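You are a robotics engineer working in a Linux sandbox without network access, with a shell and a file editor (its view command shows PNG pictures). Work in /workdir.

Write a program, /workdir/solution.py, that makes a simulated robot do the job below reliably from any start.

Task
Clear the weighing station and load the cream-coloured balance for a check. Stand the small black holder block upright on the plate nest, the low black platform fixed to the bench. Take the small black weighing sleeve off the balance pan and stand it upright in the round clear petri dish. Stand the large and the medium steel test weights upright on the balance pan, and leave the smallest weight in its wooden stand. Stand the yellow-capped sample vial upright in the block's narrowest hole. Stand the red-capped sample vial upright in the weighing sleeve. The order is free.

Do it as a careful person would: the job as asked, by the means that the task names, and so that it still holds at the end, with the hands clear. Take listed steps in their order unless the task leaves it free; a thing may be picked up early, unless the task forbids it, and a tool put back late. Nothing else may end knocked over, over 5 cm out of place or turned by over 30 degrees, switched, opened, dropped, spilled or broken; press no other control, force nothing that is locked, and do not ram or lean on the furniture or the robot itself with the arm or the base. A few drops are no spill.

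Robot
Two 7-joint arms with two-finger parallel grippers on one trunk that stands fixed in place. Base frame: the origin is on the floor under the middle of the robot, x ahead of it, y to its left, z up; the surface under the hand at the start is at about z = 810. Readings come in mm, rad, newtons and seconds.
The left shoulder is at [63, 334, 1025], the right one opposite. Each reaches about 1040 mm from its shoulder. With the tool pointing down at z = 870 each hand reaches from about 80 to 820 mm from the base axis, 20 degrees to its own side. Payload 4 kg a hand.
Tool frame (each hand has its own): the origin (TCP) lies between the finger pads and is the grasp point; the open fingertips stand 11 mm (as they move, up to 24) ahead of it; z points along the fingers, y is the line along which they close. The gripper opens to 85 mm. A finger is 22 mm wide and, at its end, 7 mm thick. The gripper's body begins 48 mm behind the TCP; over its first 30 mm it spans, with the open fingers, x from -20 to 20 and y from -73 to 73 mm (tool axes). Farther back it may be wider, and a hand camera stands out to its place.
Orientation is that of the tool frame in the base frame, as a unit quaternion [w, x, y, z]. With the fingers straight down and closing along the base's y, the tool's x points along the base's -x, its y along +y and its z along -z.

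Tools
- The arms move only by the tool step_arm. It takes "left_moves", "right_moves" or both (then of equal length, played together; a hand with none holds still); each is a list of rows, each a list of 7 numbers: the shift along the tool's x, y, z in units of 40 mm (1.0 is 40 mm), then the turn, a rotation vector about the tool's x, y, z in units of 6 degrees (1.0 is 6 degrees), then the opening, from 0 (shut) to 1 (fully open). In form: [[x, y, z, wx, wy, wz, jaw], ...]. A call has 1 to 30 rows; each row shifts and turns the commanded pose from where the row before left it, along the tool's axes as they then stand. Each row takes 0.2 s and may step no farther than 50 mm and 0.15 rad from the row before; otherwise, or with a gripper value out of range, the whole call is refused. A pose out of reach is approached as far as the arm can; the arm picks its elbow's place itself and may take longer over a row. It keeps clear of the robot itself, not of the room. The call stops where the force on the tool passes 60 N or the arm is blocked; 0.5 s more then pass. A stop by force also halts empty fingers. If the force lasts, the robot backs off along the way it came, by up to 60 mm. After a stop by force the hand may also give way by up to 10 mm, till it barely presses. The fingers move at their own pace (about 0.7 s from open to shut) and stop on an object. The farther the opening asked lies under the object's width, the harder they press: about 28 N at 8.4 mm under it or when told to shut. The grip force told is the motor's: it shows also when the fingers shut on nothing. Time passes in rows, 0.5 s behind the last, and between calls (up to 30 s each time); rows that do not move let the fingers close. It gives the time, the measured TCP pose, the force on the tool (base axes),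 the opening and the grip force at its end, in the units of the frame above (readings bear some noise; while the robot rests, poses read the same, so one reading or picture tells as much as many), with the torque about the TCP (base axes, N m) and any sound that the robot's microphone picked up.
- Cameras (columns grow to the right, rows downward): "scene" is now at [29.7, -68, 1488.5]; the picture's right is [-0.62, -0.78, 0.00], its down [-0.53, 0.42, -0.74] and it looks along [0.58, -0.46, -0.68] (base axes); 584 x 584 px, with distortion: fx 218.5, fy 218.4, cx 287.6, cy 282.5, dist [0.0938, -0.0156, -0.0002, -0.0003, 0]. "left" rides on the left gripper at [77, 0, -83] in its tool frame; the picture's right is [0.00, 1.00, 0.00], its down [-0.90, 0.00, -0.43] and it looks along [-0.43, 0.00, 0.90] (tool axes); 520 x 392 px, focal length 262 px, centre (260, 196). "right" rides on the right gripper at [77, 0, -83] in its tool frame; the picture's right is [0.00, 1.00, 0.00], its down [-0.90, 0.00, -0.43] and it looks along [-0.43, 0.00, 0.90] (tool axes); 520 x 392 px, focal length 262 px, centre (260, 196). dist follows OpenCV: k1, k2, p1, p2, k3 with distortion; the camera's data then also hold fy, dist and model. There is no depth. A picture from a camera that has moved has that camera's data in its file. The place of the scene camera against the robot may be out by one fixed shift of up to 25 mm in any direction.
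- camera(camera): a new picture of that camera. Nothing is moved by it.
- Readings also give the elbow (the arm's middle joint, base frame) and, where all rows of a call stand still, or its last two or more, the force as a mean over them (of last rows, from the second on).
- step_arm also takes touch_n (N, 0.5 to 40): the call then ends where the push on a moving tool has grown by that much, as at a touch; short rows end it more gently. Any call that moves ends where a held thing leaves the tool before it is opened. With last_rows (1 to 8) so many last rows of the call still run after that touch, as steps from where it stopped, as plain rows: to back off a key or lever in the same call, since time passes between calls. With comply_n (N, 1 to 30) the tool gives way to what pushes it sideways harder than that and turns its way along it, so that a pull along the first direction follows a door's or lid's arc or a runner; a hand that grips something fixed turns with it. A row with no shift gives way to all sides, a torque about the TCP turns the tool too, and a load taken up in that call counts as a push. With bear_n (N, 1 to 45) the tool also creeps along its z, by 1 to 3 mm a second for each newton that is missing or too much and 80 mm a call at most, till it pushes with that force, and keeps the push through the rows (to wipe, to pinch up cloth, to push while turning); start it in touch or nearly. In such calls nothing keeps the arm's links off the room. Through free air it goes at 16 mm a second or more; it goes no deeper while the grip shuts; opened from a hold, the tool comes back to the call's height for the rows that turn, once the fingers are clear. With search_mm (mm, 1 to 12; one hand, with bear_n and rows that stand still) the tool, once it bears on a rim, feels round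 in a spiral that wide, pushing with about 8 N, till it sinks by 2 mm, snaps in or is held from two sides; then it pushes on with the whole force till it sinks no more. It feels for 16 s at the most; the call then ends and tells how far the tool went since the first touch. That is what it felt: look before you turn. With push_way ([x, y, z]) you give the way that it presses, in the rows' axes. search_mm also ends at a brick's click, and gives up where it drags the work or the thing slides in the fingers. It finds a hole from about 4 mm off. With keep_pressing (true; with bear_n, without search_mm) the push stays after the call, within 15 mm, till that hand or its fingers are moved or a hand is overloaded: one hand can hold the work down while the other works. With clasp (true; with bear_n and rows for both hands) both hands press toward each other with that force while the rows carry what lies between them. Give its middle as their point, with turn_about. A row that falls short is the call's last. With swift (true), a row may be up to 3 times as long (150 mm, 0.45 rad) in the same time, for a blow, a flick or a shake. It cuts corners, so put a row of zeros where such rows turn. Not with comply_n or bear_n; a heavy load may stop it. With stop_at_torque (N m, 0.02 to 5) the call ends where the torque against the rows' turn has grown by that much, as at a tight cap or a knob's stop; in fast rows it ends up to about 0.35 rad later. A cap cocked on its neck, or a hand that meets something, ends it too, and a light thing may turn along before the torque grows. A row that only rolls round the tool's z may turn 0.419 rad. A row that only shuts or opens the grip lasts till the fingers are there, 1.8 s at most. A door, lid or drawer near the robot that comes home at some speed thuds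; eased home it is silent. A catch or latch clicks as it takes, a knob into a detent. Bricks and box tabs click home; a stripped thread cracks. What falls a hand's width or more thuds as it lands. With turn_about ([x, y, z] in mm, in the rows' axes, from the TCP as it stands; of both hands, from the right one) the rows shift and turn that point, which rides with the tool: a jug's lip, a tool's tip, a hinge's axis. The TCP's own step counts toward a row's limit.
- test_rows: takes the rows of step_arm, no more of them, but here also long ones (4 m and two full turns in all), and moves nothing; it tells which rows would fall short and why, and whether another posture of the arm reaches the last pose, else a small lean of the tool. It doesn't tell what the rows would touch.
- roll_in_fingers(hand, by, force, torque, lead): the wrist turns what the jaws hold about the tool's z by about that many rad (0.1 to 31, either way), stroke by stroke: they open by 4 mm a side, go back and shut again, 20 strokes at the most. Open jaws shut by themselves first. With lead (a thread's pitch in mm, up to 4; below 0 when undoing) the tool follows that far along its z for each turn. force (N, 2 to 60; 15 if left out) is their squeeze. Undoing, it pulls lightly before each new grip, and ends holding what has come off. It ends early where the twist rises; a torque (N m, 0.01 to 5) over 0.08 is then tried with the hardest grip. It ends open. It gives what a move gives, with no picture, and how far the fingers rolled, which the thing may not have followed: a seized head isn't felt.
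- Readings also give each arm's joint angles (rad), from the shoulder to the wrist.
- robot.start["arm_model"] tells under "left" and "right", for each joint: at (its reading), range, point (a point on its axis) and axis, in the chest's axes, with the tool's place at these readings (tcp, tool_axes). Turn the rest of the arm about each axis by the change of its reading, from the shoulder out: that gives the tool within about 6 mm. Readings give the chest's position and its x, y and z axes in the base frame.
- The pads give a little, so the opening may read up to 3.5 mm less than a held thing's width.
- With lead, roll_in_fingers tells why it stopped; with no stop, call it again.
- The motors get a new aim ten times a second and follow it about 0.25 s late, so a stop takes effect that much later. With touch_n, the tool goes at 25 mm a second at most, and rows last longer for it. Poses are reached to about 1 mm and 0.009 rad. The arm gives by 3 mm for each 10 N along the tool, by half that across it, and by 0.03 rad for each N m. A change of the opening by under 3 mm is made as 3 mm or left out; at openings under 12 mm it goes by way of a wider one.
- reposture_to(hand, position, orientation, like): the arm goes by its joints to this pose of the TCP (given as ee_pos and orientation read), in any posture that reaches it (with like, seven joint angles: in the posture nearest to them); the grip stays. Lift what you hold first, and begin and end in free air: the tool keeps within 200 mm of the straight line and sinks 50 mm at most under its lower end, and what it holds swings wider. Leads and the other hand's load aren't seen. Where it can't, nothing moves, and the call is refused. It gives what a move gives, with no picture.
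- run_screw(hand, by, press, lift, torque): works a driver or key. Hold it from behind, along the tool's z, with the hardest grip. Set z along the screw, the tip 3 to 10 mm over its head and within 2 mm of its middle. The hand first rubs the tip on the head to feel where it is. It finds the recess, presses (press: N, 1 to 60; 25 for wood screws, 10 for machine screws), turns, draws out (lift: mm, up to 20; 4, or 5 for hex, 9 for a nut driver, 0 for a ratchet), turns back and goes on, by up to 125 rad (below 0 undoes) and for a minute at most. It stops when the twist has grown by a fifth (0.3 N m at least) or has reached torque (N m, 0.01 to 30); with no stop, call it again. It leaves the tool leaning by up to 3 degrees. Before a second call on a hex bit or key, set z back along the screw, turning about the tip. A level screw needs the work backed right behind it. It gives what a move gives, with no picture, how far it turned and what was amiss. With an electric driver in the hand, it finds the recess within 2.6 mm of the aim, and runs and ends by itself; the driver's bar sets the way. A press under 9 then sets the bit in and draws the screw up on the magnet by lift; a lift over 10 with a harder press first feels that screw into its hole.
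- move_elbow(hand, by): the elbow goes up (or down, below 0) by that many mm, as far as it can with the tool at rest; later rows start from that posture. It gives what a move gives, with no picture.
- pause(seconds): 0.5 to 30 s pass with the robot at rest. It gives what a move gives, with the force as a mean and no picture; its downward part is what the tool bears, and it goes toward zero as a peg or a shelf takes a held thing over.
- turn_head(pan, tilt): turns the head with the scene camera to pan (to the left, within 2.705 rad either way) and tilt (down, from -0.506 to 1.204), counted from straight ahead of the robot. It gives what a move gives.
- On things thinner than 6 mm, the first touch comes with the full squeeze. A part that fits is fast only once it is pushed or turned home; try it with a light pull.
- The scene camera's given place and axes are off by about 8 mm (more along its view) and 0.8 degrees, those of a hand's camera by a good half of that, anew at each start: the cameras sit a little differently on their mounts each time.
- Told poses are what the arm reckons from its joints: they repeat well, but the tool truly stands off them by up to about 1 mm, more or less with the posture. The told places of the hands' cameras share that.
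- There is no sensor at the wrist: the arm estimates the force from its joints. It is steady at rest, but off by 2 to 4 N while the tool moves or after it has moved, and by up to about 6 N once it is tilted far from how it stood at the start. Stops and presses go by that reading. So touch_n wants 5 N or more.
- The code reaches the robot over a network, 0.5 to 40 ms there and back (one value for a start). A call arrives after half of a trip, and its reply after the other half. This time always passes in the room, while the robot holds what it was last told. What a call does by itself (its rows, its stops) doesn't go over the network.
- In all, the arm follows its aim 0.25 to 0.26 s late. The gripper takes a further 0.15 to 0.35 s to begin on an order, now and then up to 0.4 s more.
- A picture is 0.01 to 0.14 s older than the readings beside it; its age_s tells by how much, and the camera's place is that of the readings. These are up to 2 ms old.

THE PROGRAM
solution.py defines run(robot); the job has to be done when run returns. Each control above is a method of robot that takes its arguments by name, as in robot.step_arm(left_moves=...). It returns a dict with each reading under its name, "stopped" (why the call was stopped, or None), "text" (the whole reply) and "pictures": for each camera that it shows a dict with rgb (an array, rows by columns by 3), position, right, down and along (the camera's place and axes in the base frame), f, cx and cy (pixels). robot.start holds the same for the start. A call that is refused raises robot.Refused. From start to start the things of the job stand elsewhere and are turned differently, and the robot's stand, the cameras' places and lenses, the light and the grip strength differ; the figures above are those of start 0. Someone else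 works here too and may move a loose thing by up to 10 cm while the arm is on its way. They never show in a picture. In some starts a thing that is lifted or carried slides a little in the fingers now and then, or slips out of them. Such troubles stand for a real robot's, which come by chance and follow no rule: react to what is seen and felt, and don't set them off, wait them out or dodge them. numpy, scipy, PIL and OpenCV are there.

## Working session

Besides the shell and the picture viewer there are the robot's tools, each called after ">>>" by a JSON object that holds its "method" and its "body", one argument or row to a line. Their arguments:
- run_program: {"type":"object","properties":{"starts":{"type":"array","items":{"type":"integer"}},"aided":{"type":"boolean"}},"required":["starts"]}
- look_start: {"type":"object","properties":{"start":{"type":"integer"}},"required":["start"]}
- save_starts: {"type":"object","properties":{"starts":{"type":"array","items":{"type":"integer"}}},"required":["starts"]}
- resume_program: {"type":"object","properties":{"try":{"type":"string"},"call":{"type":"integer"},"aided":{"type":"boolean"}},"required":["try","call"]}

Start 0 reads:
time: 0.0
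left_ee_pos: [540.9, -53.0, 1075.9]
left_orientation: [0.0, 0.0, 1.0, 0.0]
left_contact_force: [0.0, 0.0, 0.0]
left_moment: [0.0, 0.0, 0.0]
left_finger_gap: 85.2
left_grip_force: 0.0
left_joint angles: [0.653, 0.831, -0.072, 0.497, 0.054, 1.815, 2.452]
left_elbow: [309.9, 145.9, 1309.0]
right_ee_pos: [329.0, -501.2, 1128.8]
right_orientation: [0.0, 0.0, 1.0, 0.0]
right_contact_force: [0.0, 0.0, 0.0]
right_moment: [0.0, 0.0, 0.0]
right_finger_gap: 85.2
right_grip_force: 0.0
right_joint angles: [-0.504, 0.009, 0.068, 1.585, 0.0, 1.548, -2.569]
right_elbow: [61.0, -337.0, 1445.9]
chest position: [-0.1, 0.1, 1024.7]
chest axes: [[1.0, 0.0, 0.0], [0.0, 1.0, 0.0], [0.0, 0.0, 1.0]]
head pan, tilt: [-0.67, 0.742]
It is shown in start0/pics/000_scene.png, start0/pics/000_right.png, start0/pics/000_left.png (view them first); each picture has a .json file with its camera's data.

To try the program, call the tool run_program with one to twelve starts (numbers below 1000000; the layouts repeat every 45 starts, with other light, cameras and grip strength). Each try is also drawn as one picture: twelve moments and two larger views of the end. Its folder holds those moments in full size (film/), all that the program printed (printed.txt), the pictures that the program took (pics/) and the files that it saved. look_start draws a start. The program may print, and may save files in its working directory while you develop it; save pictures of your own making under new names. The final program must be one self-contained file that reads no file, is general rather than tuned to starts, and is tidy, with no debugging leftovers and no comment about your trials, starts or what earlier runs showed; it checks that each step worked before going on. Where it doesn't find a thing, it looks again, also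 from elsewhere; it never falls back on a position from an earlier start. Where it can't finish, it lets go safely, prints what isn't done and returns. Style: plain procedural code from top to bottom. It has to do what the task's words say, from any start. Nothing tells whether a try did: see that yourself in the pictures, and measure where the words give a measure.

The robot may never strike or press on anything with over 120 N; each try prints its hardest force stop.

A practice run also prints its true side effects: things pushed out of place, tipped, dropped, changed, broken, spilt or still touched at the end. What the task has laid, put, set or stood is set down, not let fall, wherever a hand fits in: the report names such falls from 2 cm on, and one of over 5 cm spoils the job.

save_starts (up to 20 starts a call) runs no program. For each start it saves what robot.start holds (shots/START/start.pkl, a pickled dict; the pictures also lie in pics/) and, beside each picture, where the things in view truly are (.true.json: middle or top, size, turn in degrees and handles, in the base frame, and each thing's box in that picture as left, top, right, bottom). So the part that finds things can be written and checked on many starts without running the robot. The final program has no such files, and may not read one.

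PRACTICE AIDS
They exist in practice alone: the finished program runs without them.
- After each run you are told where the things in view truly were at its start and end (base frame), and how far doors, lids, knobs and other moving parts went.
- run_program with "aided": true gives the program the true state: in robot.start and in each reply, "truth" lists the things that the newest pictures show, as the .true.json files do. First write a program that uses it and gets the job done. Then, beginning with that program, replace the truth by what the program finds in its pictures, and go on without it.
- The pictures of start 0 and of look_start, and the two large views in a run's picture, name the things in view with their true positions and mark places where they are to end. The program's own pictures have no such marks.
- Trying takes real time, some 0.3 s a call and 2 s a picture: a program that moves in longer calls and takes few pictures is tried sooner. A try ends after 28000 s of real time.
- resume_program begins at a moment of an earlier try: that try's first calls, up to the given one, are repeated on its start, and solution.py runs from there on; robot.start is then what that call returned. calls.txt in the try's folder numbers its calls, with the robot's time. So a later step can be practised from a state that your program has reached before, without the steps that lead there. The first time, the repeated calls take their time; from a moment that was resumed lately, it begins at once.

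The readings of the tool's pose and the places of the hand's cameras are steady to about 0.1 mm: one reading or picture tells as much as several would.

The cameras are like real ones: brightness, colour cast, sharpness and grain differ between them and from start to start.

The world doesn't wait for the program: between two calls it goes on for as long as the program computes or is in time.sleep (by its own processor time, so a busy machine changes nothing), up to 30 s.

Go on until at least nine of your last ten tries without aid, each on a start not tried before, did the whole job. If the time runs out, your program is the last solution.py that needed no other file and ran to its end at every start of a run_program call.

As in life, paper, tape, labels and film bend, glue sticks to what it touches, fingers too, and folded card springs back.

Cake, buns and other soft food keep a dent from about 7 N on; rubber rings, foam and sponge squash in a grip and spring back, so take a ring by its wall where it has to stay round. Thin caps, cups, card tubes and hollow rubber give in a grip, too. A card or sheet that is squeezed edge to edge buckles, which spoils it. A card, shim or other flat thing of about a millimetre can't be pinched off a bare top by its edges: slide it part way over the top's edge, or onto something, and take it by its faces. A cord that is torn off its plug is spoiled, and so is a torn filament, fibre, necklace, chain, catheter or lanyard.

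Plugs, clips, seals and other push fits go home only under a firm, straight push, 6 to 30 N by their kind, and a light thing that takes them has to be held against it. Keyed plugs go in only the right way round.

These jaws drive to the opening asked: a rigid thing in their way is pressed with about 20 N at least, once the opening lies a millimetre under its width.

```bash
cd /workdir; ls -laR . | head -50; cat start0/pics/*.json; nproc; python3 -V; python3 -c "import cv2, scipy, numpy; print(cv2.__version__, scipy.__version__, numpy.__version__)"
```

```text
.:
total 16
drwxr-xr-x  4 agent agent 4096 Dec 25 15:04 .
drwxr-xr-x 22 root  root  4096 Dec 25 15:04 ..
drwxr-xr-x  2 agent agent 4096 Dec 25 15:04 pics
drwxr-xr-x  3 agent agent 4096 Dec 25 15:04 start0

./pics:
total 8
drwxr-xr-x 2 agent agent 4096 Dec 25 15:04 .
drwxr-xr-x 4 agent agent 4096 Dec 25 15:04 ..

./start0:
total 12
drwxr-xr-x 3 agent agent 4096 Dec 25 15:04 .
drwxr-xr-x 4 agent agent 4096 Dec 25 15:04 ..
drwxr-xr-x 2 agent agent 4096 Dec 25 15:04 pics

./start0/pics:
total 1112
drwxr-xr-x 2 agent agent   4096 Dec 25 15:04 .
drwxr-xr-x 3 agent agent   4096 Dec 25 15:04 ..
-rw-r--r-- 1 agent agent    194 Jan  1  1970 000_left.json
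-rw-r--r-- 1 agent agent 341519 Jan  1  1970 000_left.png
-rw-r--r-- 1 agent agent    194 Jan  1  1970 000_right.json
-rw-r--r-- 1 agent agent 291444 Jan  1  1970 000_right.png
-rw-r--r-- 1 agent agent    276 Jan  1  1970 000_scene.json
-rw-r--r-- 1 agent agent 478947 Jan  1  1970 000_scene.png
{"position": [463.2, -52.5, 1157.6], "right": [-0.0013, 1.0, -0.0029], "down": [0.9021, 0.0024, 0.4315], "along": [0.4315, -0.002, -0.9021], "f": 261.6, "cx": 260.0, "cy": 196.0, "age_s": 0.034}{"position": [252.2, -501.6, 1212.5], "right": [-0.0011, 1.0, -0.0032], "down": [0.902, 0.0024, 0.4316], "along": [0.4316, -0.0024, -0.902], "f": 261.6, "cx": 260.0, "cy": 196.0, "age_s": 0.026}{"position": [29.7, -68.0, 1488.5], "right": [-0.6214, -0.7835, 0.0], "down": [-0.5292, 0.4197, -0.7374], "along": [0.5778, -0.4582, -0.6754], "f": 218.5, "cx": 287.6, "cy": 282.5, "fy": 218.4, "dist": [0.0938, -0.0156, -0.0002, -0.0003, 0], "model": "radial", "age_s": 0.055}2
Python 3.13.15
4.12.0 1.16.1 2.3.5
```

View /workdir/start0/pics/000_scene.png

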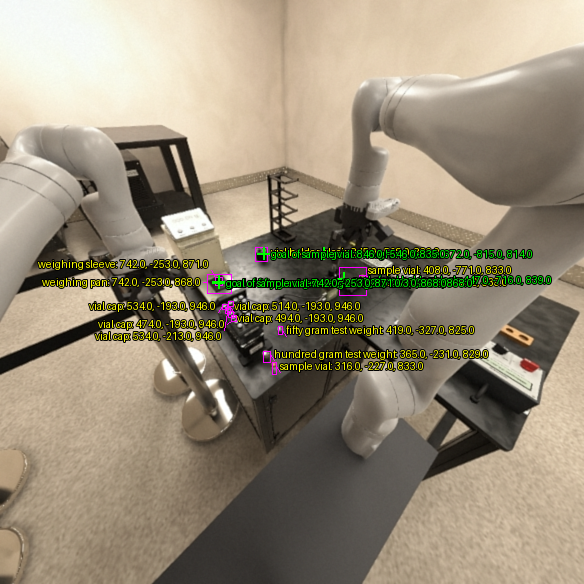

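View /workdir/start0/pics/000_right.png

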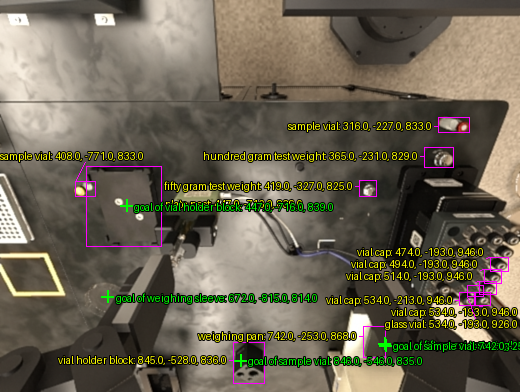

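View /workdir/start0/pics/000_left.png

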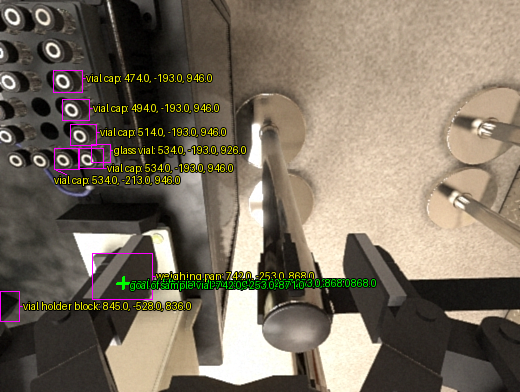

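>>> {"method": "save_starts", "body": {
  "starts": [0,1,2,3,4,5,6,7,8,9,10,11,12,13,14,15,16,17,18,19]
}}

```text
shots/0: start.pkl, pics/000_scene.true.json, pics/000_right.true.json, pics/000_left.true.json
shots/1: start.pkl, pics/000_scene.true.json, pics/000_right.true.json, pics/000_left.true.json
shots/2: start.pkl, pics/000_scene.true.json, pics/000_right.true.json, pics/000_left.true.json
shots/3: start.pkl, pics/000_scene.true.json, pics/000_right.true.json, pics/000_left.true.json
shots/4: start.pkl, pics/000_scene.true.json, pics/000_right.true.json, pics/000_left.true.json
shots/5: start.pkl, pics/000_scene.true.json, pics/000_right.true.json, pics/000_left.true.json
shots/6: start.pkl, pics/000_scene.true.json, pics/000_right.true.json, pics/000_left.true.json
shots/7: start.pkl, pics/000_scene.true.json, pics/000_right.true.json, pics/000_left.true.json
shots/8: start.pkl, pics/000_scene.true.json, pics/000_right.true.json, pics/000_left.true.json
shots/9: start.pkl, pics/000_scene.true.json, pics/000_right.true.json, pics/000_left.true.json
shots/10: start.pkl, pics/000_scene.true.json, pics/000_right.true.json, pics/000_left.true.json
shots/11: start.pkl, pics/000_scene.true.json, pics/000_right.true.json, pics/000_left.true.json
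shots/12: start.pkl, pics/000_scene.true.json, pics/000_right.true.json, pics/000_left.true.json
shots/13: start.pkl, pics/000_scene.true.json, pics/000_right.true.json, pics/000_left.true.json
shots/14: start.pkl, pics/000_scene.true.json, pics/000_right.true.json, pics/000_left.true.json
shots/15: start.pkl, pics/000_scene.true.json, pics/000_right.true.json, pics/000_left.true.json
shots/16: start.pkl, pics/000_scene.true.json, pics/000_right.true.json, pics/000_left.true.json
shots/17: start.pkl, pics/000_scene.true.json, pics/000_right.true.json, pics/000_left.true.json
shots/18: start.pkl, pics/000_scene.true.json, pics/000_right.true.json, pics/000_left.true.json
shots/19: start.pkl, pics/000_scene.true.json, pics/000_right.true.json, pics/000_left.true.json
```

```bash
cd /workdir; ls -R shots | head -30; cat shots/0/pics/*right*.true.json
```

```text
shots:
0
1
10
11
12
13
14
15
16
17
18
19
2
3
4
5
6
7
8
9

shots/0:
pics
start.pkl

shots/0/pics:
000_left.json
000_left.png
000_left.true.json
{"time_s": 0.0, "things": [{"name": "vial holder block", "centre": [845.0, -528.0, 836.0], "size": [46.0, 51.0, 53.0], "yaw": 140.0, "tilt": 0, "foot_top_z": [810.0, 863.0], "box": [233, 342, 264, 383]}, {"name": "plate nest", "top": [447.0, -716.0, 839.0], "size": [129.0, 87.0], "yaw": 0.0, "box": [86, 166, 161, 246]}, {"name": "weighing sleeve", "top": [742.0, -253.0, 871.0], "size": [16.0, 16.0], "yaw": 0.0}, {"name": "petri dish", "top": [672.0, -815.0, 814.0], "size": [61.0, 61.0], "yaw": 111.0}, {"name": "hundred gram test weight", "centre": [365.0, -231.0, 829.0], "size": [22.0, 22.0, 39.0], "yaw": -79.0, "tilt": 0, "foot_top_z": [810.0, 849.0], "box": [424, 147, 453, 167]}, {"name": "weighing pan", "top": [742.0, -253.0, 868.0], "size": [80.0, 64.0], "yaw": 0.0, "box":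 [363, 326, 385, 357]}, {"name": "fifty gram test weight", "centre": [419.0, -327.0, 825.0], "size": [18.0, 18.0, 30.0], "yaw": -111.0, "tilt": 0, "foot_top_z": [810.0, 840.0], "box": [359, 180, 376, 196]}, {"name": "sample vial", "centre": [408.0, -771.0, 833.0], "size": [15.0, 15.0, 46.0], "yaw": -64.0, "tilt": 0, "foot_top_z": [810.0, 856.0], "box": [75, 181, 95, 196]}, {"name": "holder block narrow hole", "top": [846.0, -546.0, 835.0], "size": [16.0, 16.0], "yaw": 140.0}, {"name": "sample vial", "centre": [316.0, -227.0, 833.0], "size": [15.0, 15.0, 46.0], "yaw": 104.0, "tilt": 0, "foot_top_z": [810.0, 856.0], "box": [438, 117, 469, 132]}, {"name": "vial cap", "centre": [534.0, -193.0, 946.0], "size": [15.0, 15.0, 10.0], "yaw": -114.0, "tilt": 0, "foot_top_z": [941.0, 950.0], "box": [474, 292, 490, 305]}, {"name": "vial cap", "centre": [514.0, -193.0, 946.0], "size": [15.0, 15.0, 10.0], "yaw": -89.0, "tilt": 0, "foot_top_z": [941.0, 950.0], "box": [479, 281, 496, 294]}, {"name": "vial cap", "centre": [494.0, -193.0, 946.0], "size": [15.0, 15.0, 10.0], "yaw": -58.0, "tilt": 0, "foot_top_z": [941.0, 950.0], "box": [484, 269, 501, 283]}, {"name": "vial cap", "centre": [474.0, -193.0, 946.0], "size": [15.0, 15.0, 10.0], "yaw": -53.0, "tilt": 0, "foot_top_z": [941.0, 950.0], "box": [490, 257, 508, 271]}, {"name": "vial cap", "centre": [534.0, -213.0, 946.0], "size": [15.0, 15.0, 10.0], "yaw": -136.0, "tilt": 0, "foot_top_z": [941.0, 950.0], "box": [459, 292, 475, 305]}, {"name": "glass vial", "centre": [534.0, -193.0, 926.0], "size": [15.0, 15.0, 45.0], "yaw": -114.0, "tilt": 0, "foot_top_z": [904.0, 949.0], "box": [467, 285, 483, 296]}]}
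```

>>> {"method": "save_starts", "body": {
  "starts": [20,21,22,23,24,25,26,27,28,29,30,31,32,33,34,35,36,37,38,39]
}}

```text
shots/20: start.pkl, pics/000_scene.true.json, pics/000_right.true.json, pics/000_left.true.json
shots/21: start.pkl, pics/000_scene.true.json, pics/000_right.true.json, pics/000_left.true.json
shots/22: start.pkl, pics/000_scene.true.json, pics/000_right.true.json, pics/000_left.true.json
shots/23: start.pkl, pics/000_scene.true.json, pics/000_right.true.json, pics/000_left.true.json
shots/24: start.pkl, pics/000_scene.true.json, pics/000_right.true.json, pics/000_left.true.json
shots/25: start.pkl, pics/000_scene.true.json, pics/000_right.true.json, pics/000_left.true.json
shots/26: start.pkl, pics/000_scene.true.json, pics/000_right.true.json, pics/000_left.true.json
shots/27: start.pkl, pics/000_scene.true.json, pics/000_right.true.json, pics/000_left.true.json
shots/28: start.pkl, pics/000_scene.true.json, pics/000_right.true.json, pics/000_left.true.json
shots/29: start.pkl, pics/000_scene.true.json, pics/000_right.true.json, pics/000_left.true.json
shots/30: start.pkl, pics/000_scene.true.json, pics/000_right.true.json, pics/000_left.true.json
shots/31: start.pkl, pics/000_scene.true.json, pics/000_right.true.json, pics/000_left.true.json
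shots/32: start.pkl, pics/000_scene.true.json, pics/000_right.true.json, pics/000_left.true.json
shots/33: start.pkl, pics/000_scene.true.json, pics/000_right.true.json, pics/000_left.true.json
shots/34: start.pkl, pics/000_scene.true.json, pics/000_right.true.json, pics/000_left.true.json
shots/35: start.pkl, pics/000_scene.true.json, pics/000_right.true.json, pics/000_left.true.json
shots/36: start.pkl, pics/000_scene.true.json, pics/000_right.true.json, pics/000_left.true.json
shots/37: start.pkl, pics/000_scene.true.json, pics/000_right.true.json, pics/000_left.true.json
shots/38: start.pkl, pics/000_scene.true.json, pics/000_right.true.json, pics/000_left.true.json
shots/39: start.pkl, pics/000_scene.true.json, pics/000_right.true.json, pics/000_left.true.json
```

>>> {"method": "save_starts", "body": {
  "starts": [40,41,42,43,44,45,46,90]
}}

```text
shots/40: start.pkl, pics/000_scene.true.json, pics/000_right.true.json, pics/000_left.true.json
shots/41: start.pkl, pics/000_scene.true.json, pics/000_right.true.json, pics/000_left.true.json
shots/42: start.pkl, pics/000_scene.true.json, pics/000_right.true.json, pics/000_left.true.json
shots/43: start.pkl, pics/000_scene.true.json, pics/000_right.true.json, pics/000_left.true.json
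shots/44: start.pkl, pics/000_scene.true.json, pics/000_right.true.json, pics/000_left.true.json
shots/45: start.pkl, pics/000_scene.true.json, pics/000_right.true.json, pics/000_left.true.json
shots/46: start.pkl, pics/000_scene.true.json, pics/000_right.true.json, pics/000_left.true.json
shots/90: start.pkl, pics/000_scene.true.json, pics/000_right.true.json, pics/000_left.true.json
```

```bash
cd /workdir; python3 -c "
import pickle, json, numpy as np
s=pickle.load(open('shots/0/start.pkl','rb'))
for k,v in s.items():
    if k=='pictures':
        for c,p in v.items(): print(c,{a:(b if a!='rgb' else b.shape) for a,b in p.items()})
    else: print(k,repr(v))
"
cat shots/0/pics/000_scene.true.json; echo; cat shots/0/pics/000_left.true.json
python3 -c "
from PIL import Image
for c in ['scene','right','left']:
    im=Image.open(f'shots/0/pics/000_{c}.png'); im.resize((im.width*2,im.height*2),Image.LANCZOS).save(f'/tmp/s0_{c}.png')
"
```

```text
stopped None
text 'time: 0.0\nleft_ee_pos: [540.9, -53.0, 1075.9]\nleft_orientation: [0.0, 0.0, 1.0, 0.0]\nleft_contact_force: [0.0, 0.0, 0.0]\nleft_moment: [0.0, 0.0, 0.0]\nleft_finger_gap: 85.2\nleft_grip_force: 0.0\nleft_joint angles: [0.653, 0.831, -0.072, 0.497, 0.054, 1.815, 2.452]\nleft_elbow: [309.9, 145.9, 1309.0]\nright_ee_pos: [329.0, -501.2, 1128.8]\nright_orientation: [0.0, 0.0, 1.0, 0.0]\nright_contact_force: [0.0, 0.0, 0.0]\nright_moment: [0.0, 0.0, 0.0]\nright_finger_gap: 85.2\nright_grip_force: 0.0\nright_joint angles: [-0.504, 0.009, 0.068, 1.585, 0.0, 1.548, -2.569]\nright_elbow: [61.0, -337.0, 1445.9]\nchest position: [-0.1, 0.1, 1024.7]\nchest axes: [[1.0, 0.0, 0.0], [0.0, 1.0, 0.0], [0.0, 0.0, 1.0]]\nhead pan, tilt: [-0.67, 0.742]'
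time 0.0
left_ee_pos [540.9, -53.0, 1075.9]
left_orientation [0.0, 0.0, 1.0, 0.0]
left_contact_force [0.0, 0.0, 0.0]
left_moment [0.0, 0.0, 0.0]
left_finger_gap 85.2
left_grip_force 0.0
left_joint angles [0.653, 0.831, -0.072, 0.497, 0.054, 1.815, 2.452]
left_elbow [309.9, 145.9, 1309.0]
right_ee_pos [329.0, -501.2, 1128.8]
right_orientation [0.0, 0.0, 1.0, 0.0]
right_contact_force [0.0, 0.0, 0.0]
right_moment [0.0, 0.0, 0.0]
right_finger_gap 85.2
right_grip_force 0.0
right_joint angles [-0.504, 0.009, 0.068, 1.585, 0.0, 1.548, -2.569]
right_elbow [61.0, -337.0, 1445.9]
chest position [-0.1, 0.1, 1024.7]
chest axes [[1.0, 0.0, 0.0], [0.0, 1.0, 0.0], [0.0, 0.0, 1.0]]
head pan, tilt [-0.67, 0.742]
scene {'position': array([  29.7,  -68. , 1488.5]), 'right': array([-0.6214, -0.7835,  0.    ]), 'down': array([-0.5292,  0.4197, -0.7374]), 'along': array([ 0.5778, -0.4582, -0.6754]), 'f': 218.5, 'cx': 287.6, 'cy': 282.5, 'fy': 218.4, 'dist': array([ 0.0938, -0.0156, -0.0002, -0.0003,  0.    ]), 'model': 'radial', 'age_s': 0.055, 'rgb': (584, 584, 3)}
right {'position': array([ 252.2, -501.6, 1212.5]), 'right': array([-0.0011,  1.    , -0.0032]), 'down': array([0.902 , 0.0024, 0.4316]), 'along': array([ 0.4316, -0.0024, -0.902 ]), 'f': 261.6, 'cx': 260.0, 'cy': 196.0, 'age_s': 0.026, 'rgb': (392, 520, 3)}
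left {'position': array([ 463.2,  -52.5, 1157.6]), 'right': array([-0.0013,  1.    , -0.0029]), 'down': array([0.9021, 0.0024, 0.4315]), 'along': array([ 0.4315, -0.002 , -0.9021]), 'f': 261.6, 'cx': 260.0, 'cy': 196.0, 'age_s': 0.034, 'rgb': (392, 520, 3)}
arm_model {'left': {'at': [0.65328, 0.8299, -0.07121, 0.49812, 0.05411, 1.81427, 2.45306], 'range': [[-3.05433, 3.05433], [-2.19911, 2.19911], [-3.05433, 3.05433], [0.03491, 2.53073], [-3.05433, 3.05433], [-2.04204, 2.04204], [-3.05433, 3.05433]], 'point': [[60.0, 330.0, -128.4], [63.3, 334.3, 0.0], [190.4, 245.0, 142.0], [309.6, 145.8, 284.3], [461.7, 12.4, 334.9], [541.0, -53.0, 360.5], [540.9, -53.2, 193.0]], 'axis': [[0.0, 0.0, -1.0], [0.6078, 0.7941, 0.0], [0.586, -0.4485, 0.6749], [0.6444, 0.7629, -0.0525], [0.7495, -0.6165, 0.2412], [0.6353, 0.7723, 0.0], [0.0, -0.0001, -1.0]], 'slides': [False, False, False, False, False, False, False], 'tcp': [540.9, -53.2, 51.0], 'tool_axes': [[-1.0, -0.0002, 0.0], [-0.0002, 1.0, -0.0001], [0.0, -0.0001, -1.0]]}, 'right': {'at': [-0.50388, 0.00925, 0.06772, 1.58441, -0.00035, 1.54793, -2.56965], 'range': [[-3.05433, 3.05433], [-2.19911, 2.19911], [-3.05433, 3.05433], [0.03491, 2.53073], [-3.05433, 3.05433], [-2.04204, 2.04204], [-3.05433, 3.05433]], 'point': [[60.0, -330.0, -128.4], [57.4, -334.7, 0.0], [56.0, -341.2, 210.4], [61.2, -336.8, 420.7], [239.9, -444.2, 416.0], [329.0, -501.3, 413.6], [329.1, -501.2, 246.1]], 'axis': [[0.0, 0.0, 1.0], [0.4828, 0.8757, 0.0], [-0.0081, 0.0044, -1.0], [0.541, 0.8411, -0.0006], [-0.8408, 0.5408, 0.0228], [0.541, 0.841, -0.0003], [0.0001, 0.0003, 1.0]], 'slides': [False, False, False, False, False, False, False], 'tcp': [329.1, -501.2, 104.1], 'tool_axes': [[-1.0, -0.0004, 0.0001], [-0.0004, 1.0, -0.0003], [-0.0001, -0.0003, -1.0]]}}
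{"time_s": 0.0, "things": [{"name": "vial holder block", "centre": [845.0, -528.0, 836.0], "size": [46.0, 51.0, 53.0], "yaw": 140.0, "tilt": 0, "foot_top_z": [810.0, 863.0], "box": [255, 247, 267, 261]}, {"name": "plate nest", "top": [447.0, -716.0, 839.0], "size": [129.0, 87.0], "yaw": 0.0, "box": [339, 267, 366, 295]}, {"name": "weighing sleeve", "top": [742.0, -253.0, 871.0], "size": [16.0, 16.0], "yaw": 0.0, "box": [215, 277, 222, 285]}, {"name": "petri dish", "top": [672.0, -815.0, 814.0], "size": [61.0, 61.0], "yaw": 111.0}, {"name": "hundred gram test weight", "centre": [365.0, -231.0, 829.0], "size": [22.0, 22.0, 39.0], "yaw": -79.0, "tilt": 0, "foot_top_z": [810.0, 849.0], "box": [263, 351, 270, 362]}, {"name": "weighing pan", "top": [742.0, -253.0, 868.0], "size": [80.0, 64.0], "yaw": 0.0, "box": [207, 274, 231, 293]}, {"name": "fifty gram test weight", "centre": [419.0, -327.0, 825.0], "size": [18.0, 18.0, 30.0], "yaw": -111.0, "tilt": 0, "foot_top_z": [810.0, 840.0], "box": [278, 326, 282, 334]}, {"name": "sample vial", "centre": [408.0, -771.0, 833.0], "size": [15.0, 15.0, 46.0], "yaw": -64.0, "tilt": 0, "foot_top_z": [810.0, 856.0], "box": [359, 275, 364, 280]}, {"name": "holder block narrow hole", "top": [846.0, -546.0, 835.0], "size": [16.0, 16.0], "yaw": 140.0}, {"name": "sample vial", "centre": [316.0, -227.0, 833.0], "size": [15.0, 15.0, 46.0], "yaw": 104.0, "tilt": 0, "foot_top_z": [810.0, 856.0], "box": [272, 362, 276, 374]}, {"name": "vial cap", "centre": [534.0, -193.0, 946.0], "size": [15.0, 15.0, 10.0], "yaw": -114.0, "tilt": 0, "foot_top_z": [941.0, 950.0], "box": [222, 304, 227, 309]}, {"name": "vial cap", "centre": [514.0, -193.0, 946.0], "size": [15.0, 15.0, 10.0], "yaw": -89.0, "tilt": 0, "foot_top_z": [941.0, 950.0], "box": [225, 307, 230,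 313]}, {"name": "vial cap", "centre": [494.0, -193.0, 946.0], "size": [15.0, 15.0, 10.0], "yaw": -58.0, "tilt": 0, "foot_top_z": [941.0, 950.0], "box": [228, 311, 233, 317]}, {"name": "vial cap", "centre": [474.0, -193.0, 946.0], "size": [15.0, 15.0, 10.0], "yaw": -53.0, "tilt": 0, "foot_top_z": [941.0, 950.0], "box": [231, 315, 236, 321]}, {"name": "vial cap", "centre": [534.0, -213.0, 946.0], "size": [15.0, 15.0, 10.0], "yaw": -136.0, "tilt": 0, "foot_top_z": [941.0, 950.0], "box": [228, 301, 233, 306]}, {"name": "glass vial", "centre": [534.0, -193.0, 926.0], "size": [15.0, 15.0, 45.0], "yaw": -114.0, "tilt": 0, "foot_top_z": [904.0, 949.0]}]}
{"time_s": 0.0, "things": [{"name": "vial holder block", "centre": [845.0, -528.0, 836.0], "size": [46.0, 51.0, 53.0], "yaw": 140.0, "tilt": 0, "foot_top_z": [810.0, 863.0], "box": [0, 291, 19, 321]}, {"name": "plate nest", "top": [447.0, -716.0, 839.0], "size": [129.0, 87.0], "yaw": 0.0}, {"name": "weighing sleeve", "top": [742.0, -253.0, 871.0], "size": [16.0, 16.0], "yaw": 0.0}, {"name": "petri dish", "top": [672.0, -815.0, 814.0], "size": [61.0, 61.0], "yaw": 111.0}, {"name": "hundred gram test weight", "centre": [365.0, -231.0, 829.0], "size": [22.0, 22.0, 39.0], "yaw": -79.0, "tilt": 0, "foot_top_z": [810.0, 849.0]}, {"name": "weighing pan", "top": [742.0, -253.0, 868.0], "size": [80.0, 64.0], "yaw": 0.0, "box": [92, 253, 152, 299]}, {"name": "fifty gram test weight", "centre": [419.0, -327.0, 825.0], "size": [18.0, 18.0, 30.0], "yaw": -111.0, "tilt": 0, "foot_top_z": [810.0, 840.0]}, {"name": "sample vial", "centre": [408.0, -771.0, 833.0], "size": [15.0, 15.0, 46.0], "yaw": -64.0, "tilt": 0, "foot_top_z": [810.0, 856.0]}, {"name": "holder block narrow hole", "top": [846.0, -546.0, 835.0], "size": [16.0, 16.0], "yaw": 140.0},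 {"name": "sample vial", "centre": [316.0, -227.0, 833.0], "size": [15.0, 15.0, 46.0], "yaw": 104.0, "tilt": 0, "foot_top_z": [810.0, 856.0]}, {"name": "vial cap", "centre": [534.0, -193.0, 946.0], "size": [15.0, 15.0, 10.0], "yaw": -114.0, "tilt": 0, "foot_top_z": [941.0, 950.0], "box": [78, 148, 103, 168]}, {"name": "vial cap", "centre": [514.0, -193.0, 946.0], "size": [15.0, 15.0, 10.0], "yaw": -89.0, "tilt": 0, "foot_top_z": [941.0, 950.0], "box": [70, 124, 96, 145]}, {"name": "vial cap", "centre": [494.0, -193.0, 946.0], "size": [15.0, 15.0, 10.0], "yaw": -58.0, "tilt": 0, "foot_top_z": [941.0, 950.0], "box": [62, 99, 89, 120]}, {"name": "vial cap", "centre": [474.0, -193.0, 946.0], "size": [15.0, 15.0, 10.0], "yaw": -53.0, "tilt": 0, "foot_top_z": [941.0, 950.0], "box": [53, 70, 82, 92]}, {"name": "vial cap", "centre": [534.0, -213.0, 946.0], "size": [15.0, 15.0, 10.0], "yaw": -136.0, "tilt": 0, "foot_top_z": [941.0, 950.0], "box": [54, 148, 79, 169]}, {"name": "glass vial", "centre": [534.0, -193.0, 926.0], "size": [15.0, 15.0, 45.0], "yaw": -114.0, "tilt": 0, "foot_top_z": [904.0, 949.0], "box": [91, 144, 110, 162]}]}
```

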